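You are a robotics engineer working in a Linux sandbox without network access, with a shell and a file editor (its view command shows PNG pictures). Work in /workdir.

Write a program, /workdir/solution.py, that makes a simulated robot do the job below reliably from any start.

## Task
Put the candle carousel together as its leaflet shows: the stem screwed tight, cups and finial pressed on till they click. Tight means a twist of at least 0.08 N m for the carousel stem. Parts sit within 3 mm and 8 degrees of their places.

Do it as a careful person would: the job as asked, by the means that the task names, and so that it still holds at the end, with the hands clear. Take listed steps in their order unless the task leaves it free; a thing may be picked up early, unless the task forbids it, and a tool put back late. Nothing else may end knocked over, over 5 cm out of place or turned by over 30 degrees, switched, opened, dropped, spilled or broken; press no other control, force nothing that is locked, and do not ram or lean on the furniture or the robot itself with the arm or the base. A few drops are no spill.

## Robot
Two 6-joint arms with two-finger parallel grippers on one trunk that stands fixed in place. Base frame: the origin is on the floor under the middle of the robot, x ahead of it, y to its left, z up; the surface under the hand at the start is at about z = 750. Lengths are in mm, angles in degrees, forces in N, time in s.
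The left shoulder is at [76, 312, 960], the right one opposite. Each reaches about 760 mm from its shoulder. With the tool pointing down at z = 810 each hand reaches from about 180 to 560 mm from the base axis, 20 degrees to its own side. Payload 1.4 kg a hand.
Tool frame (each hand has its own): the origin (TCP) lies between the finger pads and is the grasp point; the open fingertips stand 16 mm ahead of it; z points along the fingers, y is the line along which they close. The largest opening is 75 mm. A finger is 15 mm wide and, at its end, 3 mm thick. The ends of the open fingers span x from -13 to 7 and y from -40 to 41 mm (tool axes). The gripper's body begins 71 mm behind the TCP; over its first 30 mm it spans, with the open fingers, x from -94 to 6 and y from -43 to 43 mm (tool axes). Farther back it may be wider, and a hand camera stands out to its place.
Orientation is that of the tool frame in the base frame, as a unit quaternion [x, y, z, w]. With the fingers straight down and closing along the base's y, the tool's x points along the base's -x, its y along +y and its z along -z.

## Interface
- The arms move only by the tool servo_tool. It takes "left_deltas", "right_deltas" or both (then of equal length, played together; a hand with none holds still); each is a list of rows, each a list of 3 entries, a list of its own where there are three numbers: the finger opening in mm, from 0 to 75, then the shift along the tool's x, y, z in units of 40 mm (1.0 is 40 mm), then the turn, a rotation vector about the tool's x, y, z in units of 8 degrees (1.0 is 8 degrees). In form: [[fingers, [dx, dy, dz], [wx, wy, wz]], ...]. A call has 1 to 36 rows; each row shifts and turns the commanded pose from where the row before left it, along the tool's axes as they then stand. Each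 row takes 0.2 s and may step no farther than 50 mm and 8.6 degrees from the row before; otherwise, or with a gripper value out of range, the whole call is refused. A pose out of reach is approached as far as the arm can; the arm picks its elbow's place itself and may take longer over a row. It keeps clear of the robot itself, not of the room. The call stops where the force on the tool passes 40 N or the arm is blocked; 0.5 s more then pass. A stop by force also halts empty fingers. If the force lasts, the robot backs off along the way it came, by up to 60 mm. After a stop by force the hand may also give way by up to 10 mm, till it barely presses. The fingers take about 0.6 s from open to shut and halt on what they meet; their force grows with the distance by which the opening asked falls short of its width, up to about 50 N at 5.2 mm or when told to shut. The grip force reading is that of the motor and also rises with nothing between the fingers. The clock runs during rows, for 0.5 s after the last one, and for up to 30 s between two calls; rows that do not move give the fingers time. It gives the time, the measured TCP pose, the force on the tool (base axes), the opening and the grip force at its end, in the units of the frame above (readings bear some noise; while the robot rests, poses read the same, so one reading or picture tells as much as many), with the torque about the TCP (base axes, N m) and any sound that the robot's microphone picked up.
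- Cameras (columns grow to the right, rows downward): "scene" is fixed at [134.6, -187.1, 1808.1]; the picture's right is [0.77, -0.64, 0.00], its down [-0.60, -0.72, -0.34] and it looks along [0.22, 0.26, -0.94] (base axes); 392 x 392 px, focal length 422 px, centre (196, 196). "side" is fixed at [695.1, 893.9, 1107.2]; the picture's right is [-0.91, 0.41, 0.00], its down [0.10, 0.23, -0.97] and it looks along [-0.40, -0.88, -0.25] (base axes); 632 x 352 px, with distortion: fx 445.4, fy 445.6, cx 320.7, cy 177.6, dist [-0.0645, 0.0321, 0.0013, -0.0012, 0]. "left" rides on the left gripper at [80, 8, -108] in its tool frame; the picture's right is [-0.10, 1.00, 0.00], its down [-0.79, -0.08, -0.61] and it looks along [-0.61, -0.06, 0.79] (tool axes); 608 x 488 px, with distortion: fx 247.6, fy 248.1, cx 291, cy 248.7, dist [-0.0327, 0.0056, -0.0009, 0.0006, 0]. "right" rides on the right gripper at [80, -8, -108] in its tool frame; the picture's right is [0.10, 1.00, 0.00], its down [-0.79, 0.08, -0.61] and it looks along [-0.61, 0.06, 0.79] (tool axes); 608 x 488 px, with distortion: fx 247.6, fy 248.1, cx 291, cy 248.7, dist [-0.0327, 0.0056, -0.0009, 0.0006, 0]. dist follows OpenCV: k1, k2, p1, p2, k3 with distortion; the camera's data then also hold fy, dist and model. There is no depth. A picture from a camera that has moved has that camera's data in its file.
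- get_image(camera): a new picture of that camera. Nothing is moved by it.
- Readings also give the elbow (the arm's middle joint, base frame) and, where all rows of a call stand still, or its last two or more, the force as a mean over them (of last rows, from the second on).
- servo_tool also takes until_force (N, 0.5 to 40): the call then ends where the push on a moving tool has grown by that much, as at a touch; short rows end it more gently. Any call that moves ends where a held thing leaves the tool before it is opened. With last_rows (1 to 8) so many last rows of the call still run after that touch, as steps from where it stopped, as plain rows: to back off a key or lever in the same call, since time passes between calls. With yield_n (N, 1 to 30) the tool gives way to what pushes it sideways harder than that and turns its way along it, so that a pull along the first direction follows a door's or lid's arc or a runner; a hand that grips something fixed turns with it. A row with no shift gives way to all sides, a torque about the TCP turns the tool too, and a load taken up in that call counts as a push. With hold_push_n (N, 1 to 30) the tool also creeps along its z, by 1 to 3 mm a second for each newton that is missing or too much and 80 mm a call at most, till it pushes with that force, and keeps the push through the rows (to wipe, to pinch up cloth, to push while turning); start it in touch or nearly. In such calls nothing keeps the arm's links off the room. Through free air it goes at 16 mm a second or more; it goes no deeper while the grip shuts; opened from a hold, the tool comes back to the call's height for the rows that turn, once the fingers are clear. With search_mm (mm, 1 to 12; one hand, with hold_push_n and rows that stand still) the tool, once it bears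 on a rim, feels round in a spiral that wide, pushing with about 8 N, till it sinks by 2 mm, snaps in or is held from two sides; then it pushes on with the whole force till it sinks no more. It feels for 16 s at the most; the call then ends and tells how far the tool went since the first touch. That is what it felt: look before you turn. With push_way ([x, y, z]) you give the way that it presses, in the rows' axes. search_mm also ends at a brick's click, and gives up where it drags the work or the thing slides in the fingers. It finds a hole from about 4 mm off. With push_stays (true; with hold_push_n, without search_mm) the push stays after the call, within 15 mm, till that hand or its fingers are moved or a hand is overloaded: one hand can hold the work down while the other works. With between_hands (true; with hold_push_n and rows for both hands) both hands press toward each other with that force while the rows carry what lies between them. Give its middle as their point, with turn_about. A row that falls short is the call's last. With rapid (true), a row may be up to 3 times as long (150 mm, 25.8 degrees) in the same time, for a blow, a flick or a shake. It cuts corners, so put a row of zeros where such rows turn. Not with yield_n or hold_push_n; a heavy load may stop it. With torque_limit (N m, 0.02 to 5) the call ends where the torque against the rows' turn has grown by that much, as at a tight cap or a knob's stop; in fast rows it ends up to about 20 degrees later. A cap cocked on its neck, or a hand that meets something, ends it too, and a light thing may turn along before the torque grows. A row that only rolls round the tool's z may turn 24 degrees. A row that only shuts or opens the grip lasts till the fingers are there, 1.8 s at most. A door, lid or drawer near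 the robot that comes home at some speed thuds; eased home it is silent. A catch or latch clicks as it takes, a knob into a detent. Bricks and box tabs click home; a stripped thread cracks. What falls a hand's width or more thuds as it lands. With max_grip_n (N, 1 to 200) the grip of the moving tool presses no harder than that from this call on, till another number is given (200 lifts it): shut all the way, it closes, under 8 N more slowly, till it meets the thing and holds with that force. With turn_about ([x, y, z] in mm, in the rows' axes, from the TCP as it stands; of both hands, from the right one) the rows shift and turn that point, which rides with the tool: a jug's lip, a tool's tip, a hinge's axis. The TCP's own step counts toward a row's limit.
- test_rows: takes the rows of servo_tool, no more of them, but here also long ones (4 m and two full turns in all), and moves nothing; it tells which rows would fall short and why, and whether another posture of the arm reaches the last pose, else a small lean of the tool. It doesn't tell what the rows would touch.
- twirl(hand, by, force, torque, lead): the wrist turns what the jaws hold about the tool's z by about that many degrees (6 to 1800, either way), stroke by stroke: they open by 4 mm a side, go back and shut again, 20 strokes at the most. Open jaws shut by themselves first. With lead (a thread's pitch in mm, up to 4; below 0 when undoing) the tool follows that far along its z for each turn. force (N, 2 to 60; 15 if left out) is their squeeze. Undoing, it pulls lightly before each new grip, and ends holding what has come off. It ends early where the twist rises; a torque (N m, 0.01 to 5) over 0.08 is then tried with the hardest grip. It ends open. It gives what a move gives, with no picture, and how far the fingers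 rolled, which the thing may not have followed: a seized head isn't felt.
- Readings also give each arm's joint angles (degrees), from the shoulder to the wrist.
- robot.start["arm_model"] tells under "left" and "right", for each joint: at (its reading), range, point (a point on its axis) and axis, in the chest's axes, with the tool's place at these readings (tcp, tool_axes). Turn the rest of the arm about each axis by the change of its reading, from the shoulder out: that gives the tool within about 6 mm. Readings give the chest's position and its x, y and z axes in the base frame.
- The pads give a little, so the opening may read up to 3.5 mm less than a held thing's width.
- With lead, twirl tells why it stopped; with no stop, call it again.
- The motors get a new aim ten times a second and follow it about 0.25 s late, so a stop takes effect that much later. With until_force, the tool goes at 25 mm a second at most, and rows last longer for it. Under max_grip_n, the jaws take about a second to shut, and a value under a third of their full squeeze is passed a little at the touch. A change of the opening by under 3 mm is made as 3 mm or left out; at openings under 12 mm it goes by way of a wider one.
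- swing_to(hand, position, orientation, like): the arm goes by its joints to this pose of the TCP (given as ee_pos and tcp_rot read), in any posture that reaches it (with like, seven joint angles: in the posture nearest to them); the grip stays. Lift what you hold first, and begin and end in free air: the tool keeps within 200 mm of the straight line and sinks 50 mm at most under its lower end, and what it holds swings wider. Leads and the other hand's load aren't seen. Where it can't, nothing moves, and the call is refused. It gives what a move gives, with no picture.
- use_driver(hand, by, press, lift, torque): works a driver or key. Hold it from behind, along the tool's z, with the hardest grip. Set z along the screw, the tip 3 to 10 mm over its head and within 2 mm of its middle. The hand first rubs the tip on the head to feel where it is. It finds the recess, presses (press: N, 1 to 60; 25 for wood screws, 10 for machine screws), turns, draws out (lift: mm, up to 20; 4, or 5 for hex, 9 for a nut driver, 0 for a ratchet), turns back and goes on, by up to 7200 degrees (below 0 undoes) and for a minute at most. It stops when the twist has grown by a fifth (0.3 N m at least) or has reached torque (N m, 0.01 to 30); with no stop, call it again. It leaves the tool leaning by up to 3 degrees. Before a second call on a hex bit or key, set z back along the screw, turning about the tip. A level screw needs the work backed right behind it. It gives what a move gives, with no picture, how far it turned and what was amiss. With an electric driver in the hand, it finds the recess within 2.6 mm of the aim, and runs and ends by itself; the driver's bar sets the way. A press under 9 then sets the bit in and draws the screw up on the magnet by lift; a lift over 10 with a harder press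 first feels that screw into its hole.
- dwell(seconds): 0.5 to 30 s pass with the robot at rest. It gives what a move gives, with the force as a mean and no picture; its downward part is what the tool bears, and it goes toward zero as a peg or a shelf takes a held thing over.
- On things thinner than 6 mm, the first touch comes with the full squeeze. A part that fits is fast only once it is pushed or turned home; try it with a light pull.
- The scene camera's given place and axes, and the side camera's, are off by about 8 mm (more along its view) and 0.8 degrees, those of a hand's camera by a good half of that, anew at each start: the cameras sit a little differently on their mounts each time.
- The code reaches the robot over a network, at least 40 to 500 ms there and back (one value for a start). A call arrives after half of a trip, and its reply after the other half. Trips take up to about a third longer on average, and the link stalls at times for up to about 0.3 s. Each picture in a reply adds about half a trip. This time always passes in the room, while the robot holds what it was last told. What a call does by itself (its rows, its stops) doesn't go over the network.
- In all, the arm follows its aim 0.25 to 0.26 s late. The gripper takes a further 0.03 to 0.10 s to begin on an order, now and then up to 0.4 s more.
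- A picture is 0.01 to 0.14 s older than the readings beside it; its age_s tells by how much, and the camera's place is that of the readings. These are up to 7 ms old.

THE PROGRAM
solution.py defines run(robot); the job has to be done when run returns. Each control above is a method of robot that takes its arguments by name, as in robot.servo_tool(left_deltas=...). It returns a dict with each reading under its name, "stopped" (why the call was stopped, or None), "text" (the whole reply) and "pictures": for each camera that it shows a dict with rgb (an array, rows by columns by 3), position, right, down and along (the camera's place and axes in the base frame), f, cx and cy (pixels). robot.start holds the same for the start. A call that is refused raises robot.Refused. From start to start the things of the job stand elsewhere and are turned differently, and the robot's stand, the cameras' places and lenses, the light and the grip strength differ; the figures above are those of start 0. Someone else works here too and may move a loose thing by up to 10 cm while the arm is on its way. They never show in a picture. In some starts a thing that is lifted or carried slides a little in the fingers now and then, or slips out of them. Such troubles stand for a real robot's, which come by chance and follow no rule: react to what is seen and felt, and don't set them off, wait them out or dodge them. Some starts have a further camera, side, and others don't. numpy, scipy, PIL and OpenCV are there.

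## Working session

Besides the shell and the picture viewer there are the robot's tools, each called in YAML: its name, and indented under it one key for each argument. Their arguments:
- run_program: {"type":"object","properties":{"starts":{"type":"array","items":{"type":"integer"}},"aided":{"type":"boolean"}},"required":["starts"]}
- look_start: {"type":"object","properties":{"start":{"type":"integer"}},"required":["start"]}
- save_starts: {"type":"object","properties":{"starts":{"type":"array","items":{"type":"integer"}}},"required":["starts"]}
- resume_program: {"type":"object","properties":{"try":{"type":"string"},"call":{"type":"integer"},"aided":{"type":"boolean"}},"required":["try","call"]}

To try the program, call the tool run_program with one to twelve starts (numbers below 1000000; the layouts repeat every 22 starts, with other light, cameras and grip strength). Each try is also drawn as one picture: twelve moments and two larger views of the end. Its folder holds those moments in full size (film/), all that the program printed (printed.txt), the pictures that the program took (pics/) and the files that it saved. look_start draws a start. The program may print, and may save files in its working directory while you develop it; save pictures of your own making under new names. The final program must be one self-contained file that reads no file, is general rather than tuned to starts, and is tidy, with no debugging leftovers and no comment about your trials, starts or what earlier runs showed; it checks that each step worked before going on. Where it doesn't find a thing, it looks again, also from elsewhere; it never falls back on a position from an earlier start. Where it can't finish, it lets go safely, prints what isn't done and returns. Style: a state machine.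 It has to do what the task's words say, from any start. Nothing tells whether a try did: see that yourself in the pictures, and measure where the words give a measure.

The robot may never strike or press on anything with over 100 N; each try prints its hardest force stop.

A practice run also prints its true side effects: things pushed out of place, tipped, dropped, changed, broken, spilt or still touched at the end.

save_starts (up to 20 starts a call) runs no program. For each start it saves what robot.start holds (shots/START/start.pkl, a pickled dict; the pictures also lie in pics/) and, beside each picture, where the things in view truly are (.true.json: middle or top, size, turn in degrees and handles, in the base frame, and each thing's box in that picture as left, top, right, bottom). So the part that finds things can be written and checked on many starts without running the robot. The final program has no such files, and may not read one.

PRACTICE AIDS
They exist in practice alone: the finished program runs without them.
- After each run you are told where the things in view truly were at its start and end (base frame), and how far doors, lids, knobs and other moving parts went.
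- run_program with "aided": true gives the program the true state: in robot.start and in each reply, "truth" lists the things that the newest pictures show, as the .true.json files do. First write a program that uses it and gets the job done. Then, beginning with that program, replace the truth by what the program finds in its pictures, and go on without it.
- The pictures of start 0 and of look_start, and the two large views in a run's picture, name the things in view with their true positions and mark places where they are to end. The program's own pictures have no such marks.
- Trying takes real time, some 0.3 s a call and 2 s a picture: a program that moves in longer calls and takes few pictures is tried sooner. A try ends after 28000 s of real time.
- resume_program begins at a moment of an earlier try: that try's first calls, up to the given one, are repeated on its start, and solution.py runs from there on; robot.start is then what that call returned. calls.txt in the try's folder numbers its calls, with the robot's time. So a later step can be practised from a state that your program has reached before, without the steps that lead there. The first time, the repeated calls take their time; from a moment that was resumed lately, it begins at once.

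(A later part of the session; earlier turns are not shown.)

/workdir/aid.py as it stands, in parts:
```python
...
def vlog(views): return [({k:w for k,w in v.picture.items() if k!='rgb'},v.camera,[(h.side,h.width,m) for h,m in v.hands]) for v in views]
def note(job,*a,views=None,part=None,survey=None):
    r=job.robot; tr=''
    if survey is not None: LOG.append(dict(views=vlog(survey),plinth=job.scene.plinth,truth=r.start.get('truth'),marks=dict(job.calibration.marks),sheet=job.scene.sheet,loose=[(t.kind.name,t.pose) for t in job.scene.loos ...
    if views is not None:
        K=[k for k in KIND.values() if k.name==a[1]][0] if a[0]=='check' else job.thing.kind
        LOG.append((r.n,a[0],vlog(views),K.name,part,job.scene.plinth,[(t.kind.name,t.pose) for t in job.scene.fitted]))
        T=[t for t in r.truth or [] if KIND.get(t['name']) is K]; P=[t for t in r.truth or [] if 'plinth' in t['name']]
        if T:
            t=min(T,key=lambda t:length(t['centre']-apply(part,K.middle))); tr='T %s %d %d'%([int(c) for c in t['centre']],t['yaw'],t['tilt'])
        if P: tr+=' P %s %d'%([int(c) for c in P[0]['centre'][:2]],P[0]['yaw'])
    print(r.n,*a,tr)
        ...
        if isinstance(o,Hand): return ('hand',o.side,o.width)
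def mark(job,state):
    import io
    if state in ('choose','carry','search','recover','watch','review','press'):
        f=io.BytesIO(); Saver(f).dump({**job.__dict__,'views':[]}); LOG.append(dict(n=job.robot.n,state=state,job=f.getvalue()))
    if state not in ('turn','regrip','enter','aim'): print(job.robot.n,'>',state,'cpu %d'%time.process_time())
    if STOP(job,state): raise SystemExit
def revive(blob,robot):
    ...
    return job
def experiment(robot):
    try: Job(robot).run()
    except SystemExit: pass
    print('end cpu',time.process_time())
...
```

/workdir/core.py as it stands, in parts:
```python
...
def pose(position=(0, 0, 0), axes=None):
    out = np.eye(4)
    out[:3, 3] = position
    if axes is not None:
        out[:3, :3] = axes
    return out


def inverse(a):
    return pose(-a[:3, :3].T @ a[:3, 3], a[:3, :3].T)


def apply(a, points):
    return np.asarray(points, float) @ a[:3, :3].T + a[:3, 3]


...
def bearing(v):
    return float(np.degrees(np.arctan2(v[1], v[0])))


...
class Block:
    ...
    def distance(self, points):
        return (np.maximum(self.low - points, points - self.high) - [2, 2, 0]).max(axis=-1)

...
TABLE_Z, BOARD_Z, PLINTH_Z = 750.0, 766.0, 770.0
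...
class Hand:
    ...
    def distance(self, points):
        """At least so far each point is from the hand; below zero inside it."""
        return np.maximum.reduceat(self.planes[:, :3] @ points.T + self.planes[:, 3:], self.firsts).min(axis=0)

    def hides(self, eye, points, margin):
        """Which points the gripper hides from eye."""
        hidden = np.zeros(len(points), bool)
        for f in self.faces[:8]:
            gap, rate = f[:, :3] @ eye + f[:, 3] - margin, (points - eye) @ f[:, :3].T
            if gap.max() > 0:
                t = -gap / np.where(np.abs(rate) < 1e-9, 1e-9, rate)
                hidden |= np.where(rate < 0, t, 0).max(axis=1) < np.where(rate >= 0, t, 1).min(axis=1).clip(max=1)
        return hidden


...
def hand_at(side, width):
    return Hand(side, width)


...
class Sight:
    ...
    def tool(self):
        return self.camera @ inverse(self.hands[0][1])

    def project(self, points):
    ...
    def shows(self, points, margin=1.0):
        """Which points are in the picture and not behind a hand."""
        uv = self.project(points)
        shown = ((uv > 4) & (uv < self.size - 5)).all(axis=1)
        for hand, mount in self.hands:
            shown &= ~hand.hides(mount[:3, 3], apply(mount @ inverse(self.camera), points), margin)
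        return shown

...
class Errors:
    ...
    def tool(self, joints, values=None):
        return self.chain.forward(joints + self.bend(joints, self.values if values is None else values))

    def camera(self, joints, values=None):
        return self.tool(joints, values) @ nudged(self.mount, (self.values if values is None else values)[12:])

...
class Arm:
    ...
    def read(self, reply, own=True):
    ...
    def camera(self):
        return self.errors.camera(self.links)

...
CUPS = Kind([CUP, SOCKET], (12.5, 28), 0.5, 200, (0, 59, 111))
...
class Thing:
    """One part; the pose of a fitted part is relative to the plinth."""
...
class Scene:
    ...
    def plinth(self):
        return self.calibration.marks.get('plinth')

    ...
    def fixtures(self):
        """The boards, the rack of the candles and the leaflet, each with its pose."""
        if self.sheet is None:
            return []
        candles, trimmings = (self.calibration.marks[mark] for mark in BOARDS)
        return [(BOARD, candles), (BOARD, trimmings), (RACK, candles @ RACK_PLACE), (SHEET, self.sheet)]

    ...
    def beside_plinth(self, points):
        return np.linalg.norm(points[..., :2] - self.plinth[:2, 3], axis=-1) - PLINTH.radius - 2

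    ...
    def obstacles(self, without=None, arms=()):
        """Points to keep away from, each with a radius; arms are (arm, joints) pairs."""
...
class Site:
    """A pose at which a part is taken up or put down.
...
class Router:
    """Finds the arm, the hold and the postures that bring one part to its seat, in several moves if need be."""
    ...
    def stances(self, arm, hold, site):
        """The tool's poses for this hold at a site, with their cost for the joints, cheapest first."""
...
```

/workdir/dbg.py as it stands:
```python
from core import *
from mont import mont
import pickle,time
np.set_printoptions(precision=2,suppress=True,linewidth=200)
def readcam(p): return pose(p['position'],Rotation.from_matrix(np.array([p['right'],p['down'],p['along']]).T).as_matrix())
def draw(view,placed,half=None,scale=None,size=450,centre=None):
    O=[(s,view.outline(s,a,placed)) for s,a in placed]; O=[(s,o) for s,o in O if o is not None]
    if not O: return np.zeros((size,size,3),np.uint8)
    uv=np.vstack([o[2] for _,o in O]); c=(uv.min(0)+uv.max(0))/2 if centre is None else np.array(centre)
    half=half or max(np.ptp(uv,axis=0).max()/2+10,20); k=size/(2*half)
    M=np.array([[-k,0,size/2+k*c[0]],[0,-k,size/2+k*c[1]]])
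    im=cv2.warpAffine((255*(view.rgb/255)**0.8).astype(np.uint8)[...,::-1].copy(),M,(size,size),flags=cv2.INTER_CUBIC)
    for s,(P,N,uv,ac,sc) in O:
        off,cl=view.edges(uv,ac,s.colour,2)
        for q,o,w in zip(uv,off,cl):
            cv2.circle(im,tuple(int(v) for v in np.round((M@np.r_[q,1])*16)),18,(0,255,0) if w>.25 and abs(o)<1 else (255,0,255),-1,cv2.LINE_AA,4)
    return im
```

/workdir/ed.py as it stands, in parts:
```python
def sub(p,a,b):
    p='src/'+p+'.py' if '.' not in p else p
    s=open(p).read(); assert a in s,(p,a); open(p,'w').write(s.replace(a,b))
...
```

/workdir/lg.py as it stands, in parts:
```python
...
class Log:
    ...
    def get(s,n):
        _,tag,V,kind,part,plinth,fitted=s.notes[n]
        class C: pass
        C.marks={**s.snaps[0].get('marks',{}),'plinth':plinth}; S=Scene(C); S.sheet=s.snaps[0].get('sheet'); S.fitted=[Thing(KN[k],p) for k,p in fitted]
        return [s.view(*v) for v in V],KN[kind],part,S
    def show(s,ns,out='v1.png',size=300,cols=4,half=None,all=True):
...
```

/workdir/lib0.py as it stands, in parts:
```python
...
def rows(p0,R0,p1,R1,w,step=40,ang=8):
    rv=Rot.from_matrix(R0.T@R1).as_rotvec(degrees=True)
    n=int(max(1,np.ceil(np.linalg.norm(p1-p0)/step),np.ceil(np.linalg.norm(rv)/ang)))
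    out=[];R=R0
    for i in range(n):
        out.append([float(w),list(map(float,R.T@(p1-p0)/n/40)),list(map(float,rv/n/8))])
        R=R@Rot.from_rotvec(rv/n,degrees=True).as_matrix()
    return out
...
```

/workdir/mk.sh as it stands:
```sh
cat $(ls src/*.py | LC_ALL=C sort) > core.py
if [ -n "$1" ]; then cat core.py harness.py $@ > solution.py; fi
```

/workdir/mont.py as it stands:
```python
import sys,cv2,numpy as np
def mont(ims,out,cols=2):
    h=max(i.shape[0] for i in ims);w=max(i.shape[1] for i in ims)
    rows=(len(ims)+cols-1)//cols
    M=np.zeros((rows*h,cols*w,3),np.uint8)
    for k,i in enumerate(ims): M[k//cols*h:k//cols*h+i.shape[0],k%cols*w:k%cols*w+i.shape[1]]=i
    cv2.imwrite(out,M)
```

```bash
cd /workdir && cat runs/033_start56/out.txt | cut -c1-150 | head -120
```

```text
0 > survey cpu 0
4 survey left 0.85 
6 survey left 0.85 
8 survey left 0.94 
19 survey right 0.83 
21 survey right 0.88 
23 survey right 0.73 
32 anchor candle board 0.59 [ 1.  -2.7 -0.  -0.   0.5 -1.1] 
32 anchor candle board 0.81 [-2.4 -0.1 -2.8 -0.2  0.8 -0.1] 
32 anchor candle board 0.69 [ 0.9  1.8 -2.3 -0.3  0.6 -0.1] 
32 anchor candle board 0.73 [ 0.8  1.8  0.1 -0.4  0.7 -0.3] 
32 anchor trimmings board 0.83 [ 3.4  1.1 -3.1 -0.5  0.8  0.3] 
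32 anchor trimmings board 0.82 [-0.1 -3.7 -5.6 -0.6  0.7  0.2] 
32 anchor trimmings board 0.8 [-0.5 -0.5 -3.7  0.1  0.2  0.1] 
32 found vane wheel 0.62 [ 551. -260.  773.] 0 
32 found stem 0.69 [ 482. -389.  820.] 0 
32 found tree 0.77 [ 404. -325.  761.] 91 
32 found tree 0.73 [ 394. -220.  762.] 91 
32 found candle 0.82 [588. 256. 798.] 0 
32 found candle 0.8 [498. 260. 800.] 0 
32 found candle 0.79 [587. 205. 798.] 0 
32 found candle 0.79 [496. 209. 800.] 0 
32 found cup 0.82 [474. 167. 781.] 0 
32 found cup 0.71 [584. 102. 782.] 0 
32 found cup 0.66 [577. 153. 786.] 0 
32 found cup 0.57 [522.  49. 767.] 56 
32 found finial 0.59 [ 606. -357.  758.] 90 
32 surveyed 
32 > search cpu 47
32 > choose cpu 47
32 choose stem [ 482. -389.  820.] 0 r c5 l-39 a2 -10/40>57/40 seat 5 
32 > sight cpu 48
34  sight stem 0.59 [-1.5 -0.3  0.1 -0.3  0.  -0. ] T [477, -375, 836] -90 0 P [553, -59] -90
34  sight tree 0.83 [-1.9 -1.1  1.  -0.   0.3  0.4] 
34 > grasp cpu 48
36 anchor trimmings board 0.84 [-1.5 -1.2 -0.2  0.   0.2 -0.2] 
36  above 0.68 [ 0.2 -0.2  0.9  0.5 -0.2  0. ] T [477, -375, 836] -90 0 P [553, -59] -90
40 grip 1.5 22.9 53.7 
grasp: stopped in row 9 (right hand): the held thing left the tool; the commanded pose is now the measured one
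41 > recover cpu 49
45 > search cpu 49
49 anchor trimmings board 0.85 [ 0.2 -0.7 -0.7 -0.2  0.6 -0.3] 
49 anchor trimmings board 0.8 [-0.2  0.  -1.   0.2  0.4  0.2] 
54 anchor trimmings board 0.85 [ 0.5  0.6 -0.3 -0.   0.2 -0.2] 
54 anchor trimmings board 0.87 [ 0.1  0.6 -0.2  0.3  0.2  0.3] 
58 anchor trimmings board 0.85 [-1.7  1.7 -0.2  0.  -0.2 -0.1] 
62 anchor trimmings board 0.69 [2.9 0.6 0.8 0.  0.3 0.2] 
66 anchor trimmings board 0.9 [-0.5 -0.9 -1.8  0.3  0.4 -0.5] 
66 anchor plinth 0.84 [ 1.6 -1.8  3.3  0.1 -0.2 -0.2] 
66 anchor trimmings board 0.88 [ 0.2  1.8 -1.4  0.2  0.   0.1] 
66 anchor plinth 0.85 [-0.8  1.6  1.5  0.2 -0.5  0.3] 
70 anchor trimmings board 0.8 [-0.7  1.9 -1.3 -0.4  0.3 -0.1] 
70 anchor plinth 0.84 [-2.4  1.1  1.8  0.1 -0.1  0.4] 
70 anchor plinth 0.75 [ 1.6 -3.1  0.5  0.2 -0.1 -0.1] 
74 anchor trimmings board 0.85 [ 2.5  1.2 -1.1  0.4  0.3  0.2] 
79 anchor plinth 0.88 [ 2.7  1.2 -0.3 -0.1  0.2 -0.1] 
79 anchor candle board 0.64 [ 0.8  1.1  2.9  0.2  0.2 -0.1] 
79 anchor plinth 0.92 [-3.6 -3.  -0.5 -0.3  0.5 -0.5] 
83 anchor plinth 0.9 [-0.8  2.2  0.9 -0.4  0.3 -0.5] 
83 anchor candle board 0.75 [-1.5  4.8 -0.8  0.3  0.1 -0.7] 
83 anchor plinth 0.91 [-0.5 -0.3 -1.3 -0.5  0.   0.1] 
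91 anchor candle board 0.76 [ 0.6 -2.3  0.5 -0.4  0.5  0.2] 
91 anchor candle board 0.73 [ 1.2 -0.7 -1.3 -0.4  0.5 -0. ] 
95 anchor candle board 0.78 [-0.1  0.9 -0.9 -0.6  0.2 -0.2] 
95 anchor candle board 0.8 [ 0.5  0.3 -0.  -0.6  0.2 -0.3] 
104 anchor candle board 0.72 [ 0.4 -0.2 -0.5 -0.2  0.4  0.2] 
108 anchor candle board 0.77 [-0.  -0.5  0.4 -0.2 -0.1 -0. ] 
112 > survey cpu 75
115 survey left 0.92 
117 survey left 0.86 
119 survey left 0.93 
130 survey right 0.92 
132 survey right 0.86 
134 survey right 0.81 
143 anchor candle board 0.82 [ 1.8  1.6 -3.  -0.1  0.7 -0.1] 
143 anchor trimmings board 0.87 [ 4.2 -2.4 -1.4 -0.1  0.6 -0.2] 
143 anchor candle board 0.68 [-1.  -2.5 -0.1 -0.2  0.1  0.1] 
143 anchor candle board 0.83 [-0.9 -0.1 -0.6 -0.4  0.5 -0.2] 
143 anchor candle board 0.68 [ 1.1 -0.2 -0.1 -0.6  0.   0. ] 
143 anchor candle board 0.85 [-0.2  0.8  0.4 -0.4  0.3 -0.1] 
143 anchor trimmings board 0.91 [-1.8  1.5 -4.1  0.3 -0.  -0.1] 
143 anchor trimmings board 0.79 [-1.   0.6 -0.8 -0.4  0.7 -0. ] 
143 anchor trimmings board 0.81 [-0.5 -1.2 -1.8 -0.4  0.6  0.5] 
143 anchor trimmings board 0.78 [ 0.4  0.6 -2.9 -0.1  0.1  0.2] 
143 found vane wheel 0.65 [ 553. -264.  775.] 0 
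143 found tree 0.74 [ 402. -330.  763.] 90 
143 found tree 0.71 [ 393. -225.  762.] 90 
143 found candle 0.79 [501. 258. 800.] 0 
143 found candle 0.78 [588. 204. 801.] 0 
143 found candle 0.78 [590. 254. 801.] 0 
143 found candle 0.77 [498. 208. 802.] 0 
143 found cup 0.83 [478. 165. 781.] 0 
143 found cup 0.7 [587.  96. 781.] 0 
143 found cup 0.65 [583. 150. 781.] 0 
143 found cup 0.54 [525.  44. 769.] 57 
143 found finial 0.56 [ 608. -363.  757.] 90 
143 surveyed 
143 > search cpu 119
148 anchor trimmings board 0.85 [-0.2 -1.6 -0.8 -0.4  0.5 -0.3] 
148 anchor trimmings board 0.75 [-0.3  1.4 -0.4 -0.1  0.3  0.3] 
152 anchor trimmings board 0.85 [ 0.5  0.   0.1 -0.2  0.2 -0.2] 
152 anchor trimmings board 0.85 [ 0.6  1.7 -0.1 -0.1  0.   0.3] 
156 anchor trimmings board 0.86 [-0.6  1.1  0.2 -0.3 -0.3 -0.2] 
160 anchor trimmings board 0.62 [ 3.8  1.1 -0.2 -0.1  0.1  0.4] 
164 anchor trimmings board 0.9 [ 1.1 -0.8 -1.   0.1  0.1 -0.7] 
164 anchor plinth 0.86 [ 1.1 -1.3  3.5 -0.  -0.3 -0.3] 
164 anchor trimmings board 0.87 [-0.5  2.2 -0.8  0.2  0.   0.1] 
164 anchor plinth 0.81 [-2.1  1.7  2.6  0.1 -0.3  0.1] 
168 anchor trimmings board 0.8 [-0.7  0.9 -1.8 -0.6  0.1 -0.2] 
168 anchor plinth 0.83 [-2.4  0.4  1.3 -0.2 -0.3  0.1] 
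168 anchor plinth 0.88 [ 1.1 -1.8  1.2  0.3 -0.2  0. ] 
172 anchor trimmings board 0.81 [ 2.6  1.3 -1.4  0.3  0.3  0.1] 
177 anchor plinth 0.82 [ 2.2  1.9  2.2 -0.1 -0.1  0.3] 
177 anchor candle board 0.75 [ 0.7  0.  -1.5 -0.4  0.3 -0.1] 
177 anchor plinth 0.92 [-4.2 -1.8  1.2 -0.1  0.2 -0.2] 
181 anchor plinth 0.85 [-2.9 -1.3  0.5 -0.2 -0.1 -0.4] 
181 anchor candle board 0.72 [-0.6  4.  -0.1  0.7  0.3  0.1] 
181 anchor plinth 0.91 [ 0.3  1.5 -0.2 -0.2 -0.   0.2] 
190 anchor candle board 0.67 [ 0.4 -2.  -0.1  0.1  0.4  0.2] 
190 anchor candle board 0.64 [ 1.4 -0.1 -0.8 -0.4  0.5 -0.2] 
```

```bash
cd /workdir && cat lg.py off.py; ls runs/033_start56 runs/033_start56/pics | head -40
```

```text
from dbg import *
import glob
KN={k.name:k for k in (STEMS,CUPS,TREES,CANDLES,WHEELS,FINIALS)}
class Log:
    def __init__(s,run):
        s.d=sorted(glob.glob(f'runs/{run}*'))[0]; s.L=pickle.load(open(s.d+'/log.pkl','rb')); s.files=[f for f in sorted(glob.glob(s.d+'/pics/*.png'),key=lambda f:int(f.split('/')[-1].split('_')[0])) if '/000_' not in f]
        s.notes={e[0]:e for e in s.L if isinstance(e,tuple)}; s.snaps=[e for e in s.L if isinstance(e,dict)]
    def view(s,p,cam,hands):
        v=View({**p,'rgb':cv2.imread(s.files[p['k']])[...,::-1]},cam); v.hands=[(hand_at(sd,round(w)),m) for sd,w,m in hands]; return v
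    def get(s,n):
        _,tag,V,kind,part,plinth,fitted=s.notes[n]
        class C: pass
        C.marks={**s.snaps[0].get('marks',{}),'plinth':plinth}; S=Scene(C); S.sheet=s.snaps[0].get('sheet'); S.fitted=[Thing(KN[k],p) for k,p in fitted]
        return [s.view(*v) for v in V],KN[kind],part,S
    def show(s,ns,out='v1.png',size=300,cols=4,half=None,all=True):
        ims=[]
        for n in ns:
            V,K,part,S=s.get(n)
            for v in V:
                c=v.project(apply(part,K.middle*0.5))[0]
                im=draw(v,Thing(K,part).shapes+(S.shapes() if all else []),half=half or 45*250/length(part[:3,3]-v.camera[:3,3]),centre=c,size=size); cv2.putText(im,str(n),(3,15),0,.5,(255,255,255),1); ims.append(im)
        mont(ims,out,cols)
from dbg import *
import json,glob
KN={k.name:k for k in (STEMS,CUPS,TREES,CANDLES,WHEELS,FINIALS)}
def offline(i):
    s=pickle.load(open(f'shots/{i}/start.pkl','rb'))
    class R: start=s
    J=Job(R); loose,J.calibration.marks,J.scene.sheet=pickle.load(open(f'det{i}.pkl','rb'))
    J.scene.loose=[Thing(KN[k],p) for k,p in loose]
    return J
def desc(m):
    if m is None: return 'NONE'
    f=lambda T:'%d/%d'%(bearing(T[:3,2]) if abs(T[2,2])<.999 else 0,angle_between(T[:3,2],-Z))
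    return '%s c%.0f l%d a%d %s>%s'%(m.arm.side[0],m.cost,angle_between(m.hold.held[:3,2],-Z)*np.sign(m.hold.held[0,2]),m.hold.point[2],f(m.pick),f(m.place))
runs/033_start56:
calls.pkl
calls.txt
film
film.png
log.pkl
out.txt
pics
printed.txt
solution.py

runs/033_start56/pics:
000_left.json
000_left.png
000_right.json
000_right.png
000_scene.json
000_scene.png
000_side.json
000_side.png
005_left.json
005_left.png
008_left.json
008_left.png
011_left.json
011_left.png
014_left.json
014_left.png
017_left.json
017_left.png
019_left.json
019_left.png
022_left.json
022_left.png
026_right.json
026_right.png
028_right.json
028_right.png
031_right.json
031_right.png
```

View /workdir/runs/033_start56/film.png

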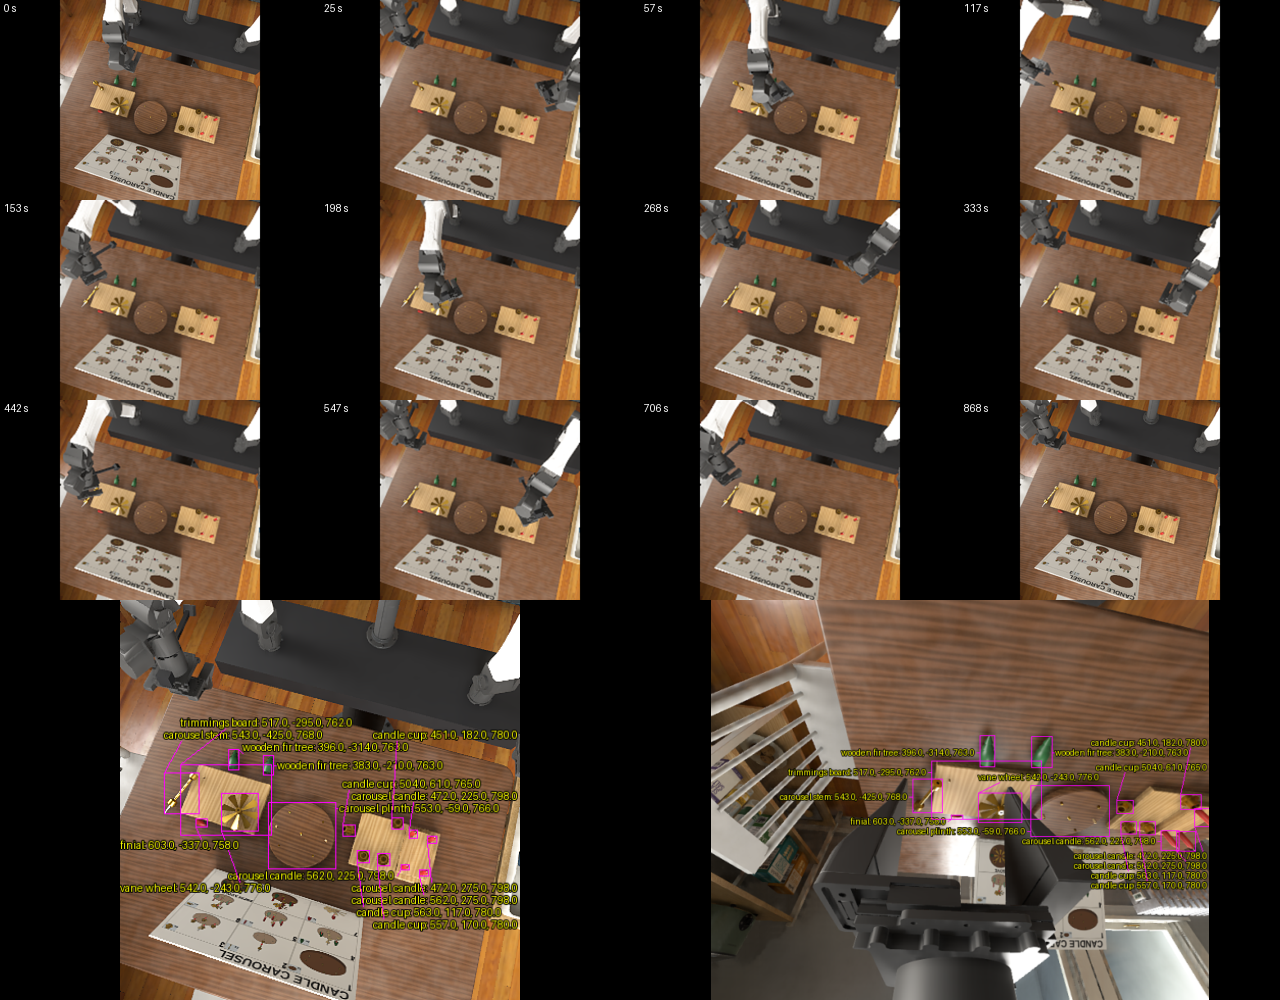

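```bash
cd /workdir && sed -n '/^296 choose/,/^474/p' runs/033_start45/out.txt | cut -c1-150 | grep -v 'anchor'; cat cl.py; python cl.py 033_start45 311 343 | cut -c1-220
```

```text
296 choose cup [453. 197. 779.] 0 r c26 l-39 a10 49/40>41/40 seat 26 
296 > sight cpu 66
299  sight cup 0.91 [-4.2 -5.4  2.8 -0.2  0.1 -0. ] T [453, 192, 780] 163 0 P [498, 41] -88
299  sight cup 0.86 [-2.9 -4.9  2.3 -0.1  0.1  0. ] 
299  sight cup 0.77 [-0.9 -2.4 -0.9  0.  -0.   0. ] 
299  sight cup 0.76 [ 0.1 -4.7  2.  -0.   0.1 -0. ] 
299 > grasp cpu 67
301  above 0.0 [ 0.7 -1.5 -0.2  0.   0.   0. ] T [457, 222, 780] 165 0 P [498, 41] -88
302 > search cpu 67
307 found cup 0.79 [454. 220. 779.] 0 
307 > choose cpu 70
307 choose cup [398. 240. 782.] 0 r c27 l-39 a10 60/39>41/40 seat 27 
307 > sight cpu 73
311  sight cup 0.88 [-0.8 -0.9  0.8 -0.1  0.1 -0. ] T [401, 240, 780] -173 0 P [498, 41] -88
311  sight cup 0.76 [-1.3  0.8  3.  -0.1  0.1 -0. ] 
311  sight cup 0.73 [-0.8 -0.4  0.5 -0.   0.   0. ] 
311  sight cup 0.66 [-1.3 -1.2  0.6  0.  -0.  -0. ] 
311 > grasp cpu 74
313  above 0.84 [-3.4  1.7 -0.6 -0.1  0.   0. ] T [401, 240, 780] -173 0 P [498, 41] -88
grasp: the fingers have missed the cup
324 > recover cpu 74
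328 > search cpu 74
328 > choose cpu 74
328 choose cup [394. 241. 782.] 0 r c29 l-39 a7 60/39>51/40 seat 29 
328 > sight cpu 77
330  sight cup 0.78 [ 7.6 13.6  0.9  0.   0.1 -0. ] T [408, 254, 780] -164 0 P [498, 41] -88
330  sight cup 0.77 [-2.8  1.4  0.3 -0.   0.1  0. ] 
330  sight cup 0.73 [-2.9  1.3  0.2 -0.   0.   0. ] 
330  sight cup 0.63 [-3.3  1.4  0.5  0.  -0.  -0. ] 
330 > grasp cpu 78
332  above 0.68 [-0.2  1.7 -0.9  0.1  0.1  0. ] T [408, 254, 780] -164 0 P [498, 41] -88
342 grip 7.3 18.0 53.0 
343 > carry cpu 78
345 > watch cpu 78
348 hover m [0.76 0.82 0.49] miss [11.27  2.09 18.5 ] lean [3.91 4.17] own [-0.7  2.2  0.2] T [555, -7, 806] 178 3 P [498, 41] -88
348 > carry cpu 80
350 > watch cpu 80
353 hover m [0.8  0.86 0.54] miss [ 4.74  2.49 21.66] lean [-1.38 -2.51] own [ 0.1 -0.6 -1.2] T [552, -9, 807] -132 9 P [498, 41] -88
376 trim 0.39 [ 3.07  0.96 16.96] 
380 landed m [0.75 0.87 0.58] miss [-1.9  -9.14  6.22] lean [ 0.2  24.13] own [-0.4 -0.5 -2. ] T [546, -12, 791] -132 9 P [498, 41] -88
384 hover m [0.79 0.85 0.61] miss [-2.01 -8.98 15.63] lean [ 0.46 24.12] own [0.4 0.1 0.8] T [546, -12, 800] -132 9 P [498, 41] -88
384 > carry cpu 83
388 > lay cpu 83
389 > carry cpu 84
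390 > lay cpu 84
391 > carry cpu 84
392 > lay cpu 84
398 laid 0.54 [-0.7 -1.2 -1.2 -8.8  0.2 -5. ] 
401 > choose cpu 85
401 choose cup [450. 222. 783.] 0 r c30 l-50 a10 50/49>42/50 seat 30 
401 > sight cpu 87
403  sight cup 0.86 [ 1.4 -0.4  0.1 -0.1  0.1 -0. ] T [457, 222, 780] 165 0 P [498, 41] -88
403  sight cup 0.77 [ 1.3  0.  -0.1 -0.   0.  -0. ] 
403  sight cup 0.83 [ 0.7 -0.5  0.7 -0.   0.1 -0. ] 
403 > grasp cpu 88
405  above 0.78 [-0.3  1.7 -0.8  0.1  0.  -0. ] T [457, 222, 780] 165 0 P [498, 41] -88
415 grip 3.1 16.8 53.0 
416 > carry cpu 88
418 > watch cpu 88
421 hover m [0.75 0.82 0.45] miss [ 5.93 -0.59 19.55] lean [-2.03 -1.55] own [-0.1  2.   0.8] T [554, -5, 804] 156 3 P [498, 41] -88
427 trim 0.39 [ 1.55  0.89 12.29] 
431 landed m [0.73 0.83 0.46] miss [-1.19 -0.35  1.  ] lean [-0.02 -0.74] own [-1.1 -0.7 -1.9] T [547, -5, 785] 157 1 P [498, 41] -88
431 > press cpu 92
432 press 13 [0.   0.31 1.99] None None 
433 press 17 [0.3  0.44 0.19] None snap 
433 > release cpu 92
436 > choose cpu 92
436 choose cup [502. 270. 782.] 0 l c16 l0 a7 0/0>0/0 seat 16 
436 > sight cpu 93
439  sight cup 0.0 [0. 0. 0. 0. 0. 0.] T [507, 270, 780] 90 0 P [498, 41] -88
439 > search cpu 94
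452 found cup 0.88 [504. 274. 779.] 0 
452 > choose cpu 98
452 choose cup [445. 287. 782.] 0 l c16 l0 a7 0/0>0/0 seat 16 
452 > sight cpu 99
454  sight cup 0.0 [0. 0. 0. 0. 0. 0.] T [450, 286, 780] 174 0 P [498, 41] -88
454  sight candle 0.84 [-3.2  1.5 -3.2 -0.   0.2  0. ] 
454 > search cpu 99
462 found cup 0.75 [446. 288. 780.] 0 
462 > choose cpu 101
462 choose cup [446. 288. 780.] 0 l c16 l0 a7 0/0>0/0 seat 16 
462 > sight cpu 102
464  sight cup 0.0 [0. 0. 0. 0. 0. 0.] T [450, 286, 780] 174 0 P [498, 41] -88
464 > search cpu 102
472 found cup 0.71 [446. 290. 780.] 0 
472 > choose cpu 104
472 choose cup [504. 274. 779.] 0 l c16 l0 a7 0/0>0/0 seat 16 
472 > sight cpu 106
474  sight cup 0.0 [0. 0. 0. 0. 0. 0.] T [507, 270, 780] 90 0 P [498, 41] -88
import pickle,sys,glob
C=pickle.load(open(glob.glob('runs/'+sys.argv[1]+'*')[0]+'/calls.pkl','rb'))[1]; a,b=int(sys.argv[2]),int(sys.argv[3])
for n,name,kw,r in C:
    if a<=n<=b:
        h=[k[:-7] for k in kw if k.endswith('_deltas')]; h=h[0] if h else kw.get('hand') or kw.get('camera')
        if name=='get_image': print(n,'image',h); continue
        print(n,h[0],len(kw.get(h+'_deltas',[])),r['t'],r[h+'_ee_pos'],'w',r[h+'_width'],r[h+'_gripper_force'],r[h+'_wrist_force'],r.get('heard') or '',r['stopped'] or '')
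311 image right
312 r 9 641.8 [401.5, 234.0, 840.7] w 32.3 0.0 [-0.9, -0.4, 0.0]  
313 image right
314 r 9 644.5 [396.5, 235.4, 811.4] w 32.3 0.0 [-1.7, -2.8, 0.0]  
315 r 7 646.5 [395.6, 237.7, 812.7] w 32.3 0.0 [-0.5, 0.7, 0.3]  
316 r 2 647.5 [395.7, 236.3, 808.9] w 32.3 0.1 [-1.4, -2.1, -0.5]  
317 r 2 648.4 [394.9, 234.7, 802.0] w 32.3 0.2 [-1.9, -1.8, -0.6]  
318 r 2 649.4 [394.6, 235.1, 802.3] w 32.3 0.1 [-0.5, -1.1, -0.5]  
319 r 2 650.4 [394.9, 235.2, 803.0] w 32.3 0.1 [-2.7, -3.1, -0.1]  
320 r 2 651.3 [395.2, 235.3, 803.3] w 32.3 0.1 [-0.3, -0.1, 0.2]  
321 r 2 652.4 [395.1, 235.4, 803.3] w 32.3 0.0 [-0.5, -0.2, 0.6]  
322 r 2 653.3 [395.2, 235.1, 802.1] w 32.3 0.0 [2.6, 3.9, 0.5]  
323 r 2 654.3 [394.8, 233.8, 800.9] w 32.3 0.1 [0.0, -0.1, -0.1]  
324 r 3 655.5 [395.0, 233.6, 800.8] w 0.0 37.4 [1.3, 1.4, -0.5]  
325 l 3 656.6 [302.0, 400.5, 990.1] w 75.0 0.0 [-0.3, -0.3, -0.5]  
326 r 3 657.8 [395.1, 233.4, 800.7] w 0.0 37.7 [1.1, 2.1, -0.3]  
327 r 3 659.2 [395.0, 233.4, 800.7] w 32.0 0.0 [0.6, 1.3, -0.5]  
328 r 11 662.0 [395.0, 233.2, 834.1] w 32.0 0.0 [-0.6, 0.5, -1.0]  
329 r 9 667.6 [397.8, 241.5, 876.2] w 74.6 0.0 [1.0, 1.7, 0.8]  
330 image right
331 r 7 670.0 [401.6, 247.5, 832.9] w 32.5 0.1 [0.7, 1.5, -0.5]  
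332 image right
333 r 8 672.4 [403.6, 248.6, 814.0] w 32.5 0.1 [-1.2, -0.1, -0.7]  
334 r 2 673.6 [403.3, 248.9, 814.3] w 32.5 0.1 [1.8, 2.5, -0.1]  
335 r 2 674.5 [401.8, 249.6, 814.2] w 32.5 0.0 [0.4, 0.4, -0.1]  
336 r 2 675.5 [402.4, 249.3, 813.7] w 32.5 0.1 [-0.1, 0.8, -0.9]  
337 r 2 676.5 [404.1, 248.2, 813.6] w 32.5 0.2 [0.3, 0.4, -0.6]  
338 r 2 677.6 [404.2, 248.0, 813.6] w 32.5 0.1 [0.5, 0.8, 0.5]  
339 r 2 678.6 [404.2, 248.1, 813.5] w 32.5 0.0 [0.2, 0.5, -0.1]  
340 r 2 679.5 [404.4, 247.9, 813.4] w 32.5 0.0 [0.5, 0.4, 0.2]  
341 r 2 680.5 [404.0, 248.1, 813.4] w 32.5 0.0 [-0.3, 0.2, -0.1]  
342 r 3 681.9 [403.8, 248.4, 813.6] w 18.0 53.0 [0.3, 0.1, -0.5]  
343 r 10 684.4 [404.1, 247.4, 844.9] w 18.0 53.3 [-1.3, -2.0, -1.7]  
```

```bash
cd /workdir && cat > t60.py <<'E'
from lg import *
import sys
L=Log(sys.argv[1]); L.show([int(a) for a in sys.argv[2:]],size=400,cols=3,half=None)
E
python t60.py 033_start45 313 332 348 380 405 421
```

```text
(no output)
```

```bash
cd /workdir && cat dbg.py | head -40; python - <<'E'
from lg import *
L=Log('033_start45')
ims=[]
for n in (439,454,464,313):
    V,K,part,S=L.get(n); v=V[0]
    print(n,v.camera[:3,3].round(),v.camera[:3,2].round(2),v.tool[:3,3].round(),v.project(part[:3,3]),v.shows(apply(part,K.points)).mean(),[h.hides(m[:3,3],apply(m@inverse(v.camera),apply(part,K.points)),1).mean() for h,m in v.hands])
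    ims.append(draw(v,Thing(K,part).shapes,half=240,centre=np.array([300,244]),size=480))
mont(ims,'v1.png',2)
E
```

```text
from core import *
from mont import mont
import pickle,time
np.set_printoptions(precision=2,suppress=True,linewidth=200)
def readcam(p): return pose(p['position'],Rotation.from_matrix(np.array([p['right'],p['down'],p['along']]).T).as_matrix())
def draw(view,placed,half=None,scale=None,size=450,centre=None):
    O=[(s,view.outline(s,a,placed)) for s,a in placed]; O=[(s,o) for s,o in O if o is not None]
    if not O: return np.zeros((size,size,3),np.uint8)
    uv=np.vstack([o[2] for _,o in O]); c=(uv.min(0)+uv.max(0))/2 if centre is None else np.array(centre)
    half=half or max(np.ptp(uv,axis=0).max()/2+10,20); k=size/(2*half)
    M=np.array([[-k,0,size/2+k*c[0]],[0,-k,size/2+k*c[1]]])
    im=cv2.warpAffine((255*(view.rgb/255)**0.8).astype(np.uint8)[...,::-1].copy(),M,(size,size),flags=cv2.INTER_CUBIC)
    for s,(P,N,uv,ac,sc) in O:
        off,cl=view.edges(uv,ac,s.colour,2)
        for q,o,w in zip(uv,off,cl):
            cv2.circle(im,tuple(int(v) for v in np.round((M@np.r_[q,1])*16)),18,(0,255,0) if w>.25 and abs(o)<1 else (255,0,255),-1,cv2.LINE_AA,4)
    return im
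439 [513. 293. 977.] [-0.07 -0.3  -0.95] [503. 252. 839.] [[287.55 199.38]] 0.0 [np.float64(1.0), np.float64(0.0)]
454 [456. 310. 972.] [-0.07 -0.3  -0.95] [445. 268. 835.] [[290.13 199.59]] 0.0 [np.float64(1.0), np.float64(0.0)]
464 [453. 310. 969.] [-0.07 -0.3  -0.95] [442. 269. 831.] [[294.92 199.17]] 0.0 [np.float64(1.0), np.float64(0.0)]
313 [333. 120. 871.] [ 0.44  0.87 -0.21] [395. 234. 834.] [[298.08 133.52]] 1.0 [np.float64(0.0), np.float64(0.0)]
```

View /workdir/v1.png

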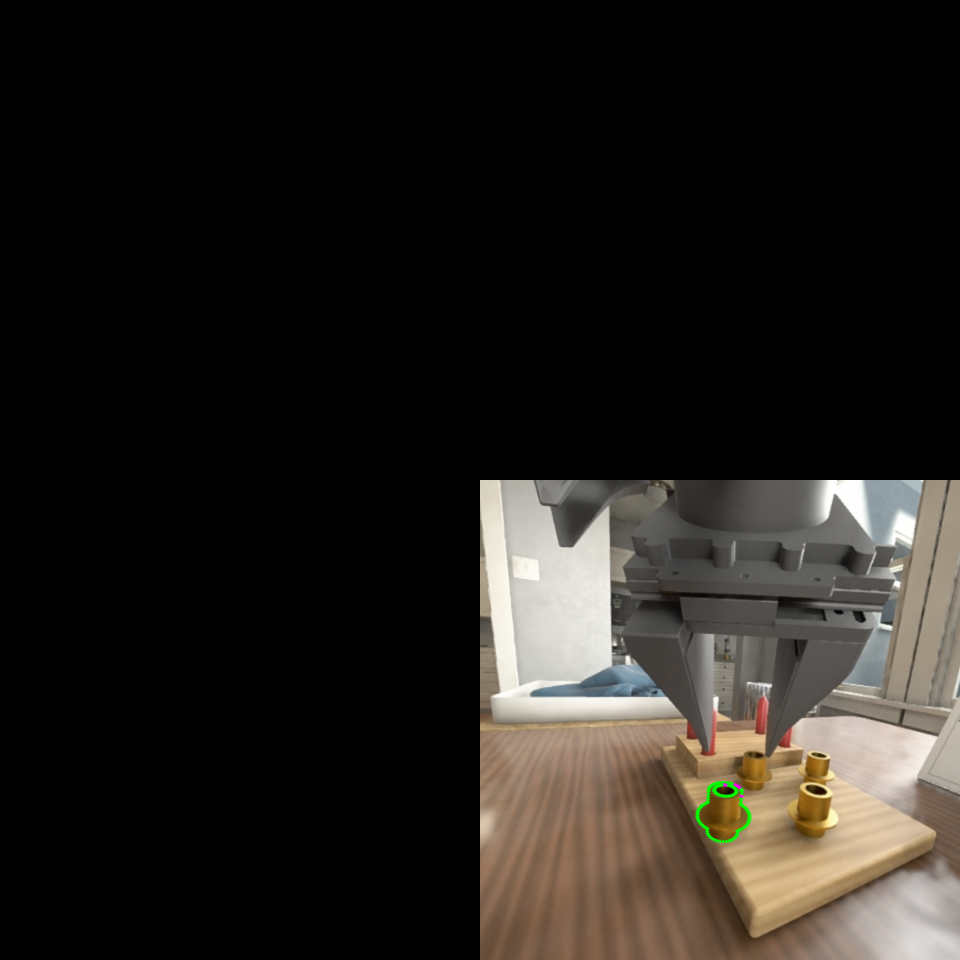

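```bash
cd /workdir && cat ed.py && python - <<'E'
from ed import *
sub('src/b_shapes.py','''            if gap.max() > 0:
''','''            if gap.max() > 20:
''')
E
sh mk.sh; cat > snap.py <<'E'
from lg import *
import core
exec(open('aid.py').read().split('def experiment')[0].replace('def note','def _note').replace('def mark','def _mark'))
core.note=lambda *a,**k:None; core.desc=desc; core.mark=lambda *a:None
def job(run,n,state=None):
    L=Log(run); e=[e for e in L.snaps if e.get('n')==n and state in (None,e['state'])][0]
    class R: pass
    return revive(e['job'],R),L
E
cat > t61.py <<'E'
from snap import *
J,L=job('033_start51',436,'choose'); S=J.scene
th=[t for t in S.loose if t.kind is CUPS][0]
print(th.middle,th.tilt,bearing(th.pose[:3,2]),S.plinth[:3,3],[m[:3,3] for m in J.calibration.marks.values()])
R=Router(S,J.arms,th); site=Site(th.pose); rows=[]
for arm in J.arms:
  for hold in CUPS.holds+CUPS.pinches:
    hand=hand_at(arm.side,hold.opening)
    for cost,tool in R.stances(arm,hold,site):
        P=apply(tool,hand.points)+1.5*Z
        g=[b.distance(apply(inverse(at),P)).min() for b,at in S.fixtures[:3]]+[np.maximum(S.beside_plinth(P),P[:,2]-PLINTH_Z).min(),P[:,2].min()-750]
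        o=(hand.distance(apply(inverse(tool),R.obstacles[:,:3]))-0.5).min()
        rows.append((min(g+[o]),arm.side,hold.crude,hold.opening,hold.point[2],round(cost),round(hold.cost),np.round(g,1),round(o,1),tool[:3,2].round(2),tool[:3,0].round(2)))
rows.sort(key=lambda r:-r[0])
for r in [r for r in rows if not r[2]][:10]+[r for r in rows if r[2]][:10]: print(*r)
E
python t61.py
```

```text
def sub(p,a,b):
    p='src/'+p+'.py' if '.' not in p else p
    s=open(p).read(); assert a in s,(p,a); open(p,'w').write(s.replace(a,b))
def between(p,a,b,new):
    p='src/'+p+'.py' if '.' not in p else p
    s=open(p).read(); i=s.index(a); j=s.index(b,i+1) if b else len(s); open(p,'w').write(s[:i]+new+s[j:])
[487.7  225.3  766.04] 111.38277429052582 -76.71635652270159 [495.63 105.98 771.1 ] [array([495.63, 105.98, 771.1 ]), array([466.71, 358.72, 765.47]), array([ 474.58, -135.65,  765.53])]
-6.677537361607051 right False 32 13.0 10 16 [ 25.5  67.7 131.6  -0.5   1.1] -6.7 [ 0.17  0.7  -0.7 ] [ 0.29 -0.71 -0.64]
-6.943508717986731 right False 32 10.0 12 14 [ 23.4  69.8 129.5  -1.   -1. ] -6.9 [ 0.17  0.7  -0.7 ] [ 0.29 -0.71 -0.64]
-7.5546302972633725 left False 32 2.0 0 8 [ 18.2 119.   96.1  -2.4   0.1] -7.6 [-0.05  0.19 -0.98] [-0.23  0.95  0.2 ]
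-8.031057938669733 left False 32 7.0 0 9 [ 19.1 118.1 101.   -2.5   5. ] -8.0 [-0.05  0.19 -0.98] [-0.23  0.95  0.2 ]
-8.396489963587953 left False 32 7.0 9 9 [ 18.4 120.6  95.7  -0.1   2.1] -8.4 [-0.21  0.15 -0.97] [-0.25  0.95  0.2 ]
-8.396489963587953 left False 32 10.0 11 9 [ 18.9 120.1  98.6   1.8   5. ] -8.4 [-0.21  0.15 -0.97] [-0.25  0.95  0.2 ]
-8.446625389428789 left False 32 13.0 1 13 [ 21.4 115.8 104.2  -0.3   7.9] -8.4 [ 0.12  0.23 -0.97] [-0.2   0.96  0.2 ]
-8.482736131482623 left False 32 13.0 9 13 [ 22.  116.6  89.3  -5.3   0.1] -8.5 [ 0.59  0.26 -0.77] [-0.11  0.97  0.24]
-8.599453864942461 left False 32 7.0 3 9 [ 21.2 117.9  93.5  -4.4  -0.5] -8.6 [ 0.29  0.25 -0.93] [-0.17  0.96  0.21]
-8.6828089956959 left False 32 10.0 1 9 [ 20.7 116.5 101.3  -2.5   5. ] -8.7 [ 0.12  0.23 -0.97] [-0.2   0.96  0.2 ]
11.483843931803108 left True 43 13.0 0 12 [ 11.5 164.7  76.3  12.6  11.5] 24.9 [-0.1  -0.16 -0.98] [-0.    0.99 -0.16]
10.368012520327056 left True 43 13.0 0 12 [ 10.6 180.1  56.3  15.6  10.4] 30.4 [-0.09 -0.33 -0.94] [-0.02  0.94 -0.33]
10.114442537985497 left True 43 13.0 0 12 [ 10.1 159.3  83.   14.   12.5] 21.0 [ 0.05 -0.12 -0.99] [ 0.08  0.99 -0.12]
9.943050115208308 left True 43 13.0 0 12 [ 12.6 151.1  93.5   9.9  12.7] 11.8 [-0.09  0.01 -1.  ] [0.01 1.   0.01]
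9.926458965389998 left True 44 13.0 1 10 [ 11.5 157.2  78.2  12.    9.9] 15.3 [ 0.18 -0.12 -0.98] [-0.14  0.98 -0.14]
9.739148816546276 left True 43 10.0 0 4 [ 12.6 151.2  90.5   9.9   9.7] 11.8 [-0.09  0.01 -1.  ] [0.01 1.   0.01]
9.548024846420276 left True 43 10.0 0 4 [ 10.5 158.9  80.   11.    9.5] 20.5 [ 0.05 -0.12 -0.99] [ 0.08  0.99 -0.12]
9.149684694438264 left True 43 13.0 0 12 [  9.1 174.1  63.6  16.3  11.4] 32.7 [ 0.04 -0.29 -0.96] [ 0.09  0.95 -0.29]
8.991446159565356 left True 44 13.0 0 10 [  9.5 143.8  97.3  10.5  15. ] 9.0 [-0.01  0.02 -1.  ] [-0.23  0.97  0.02]
8.870576783911815 left True 43 13.0 6 12 [ 13.4 155.3  83.4  11.3   8.9] 15.7 [-0.25 -0.03 -0.97] [-0.05  1.   -0.02]
```

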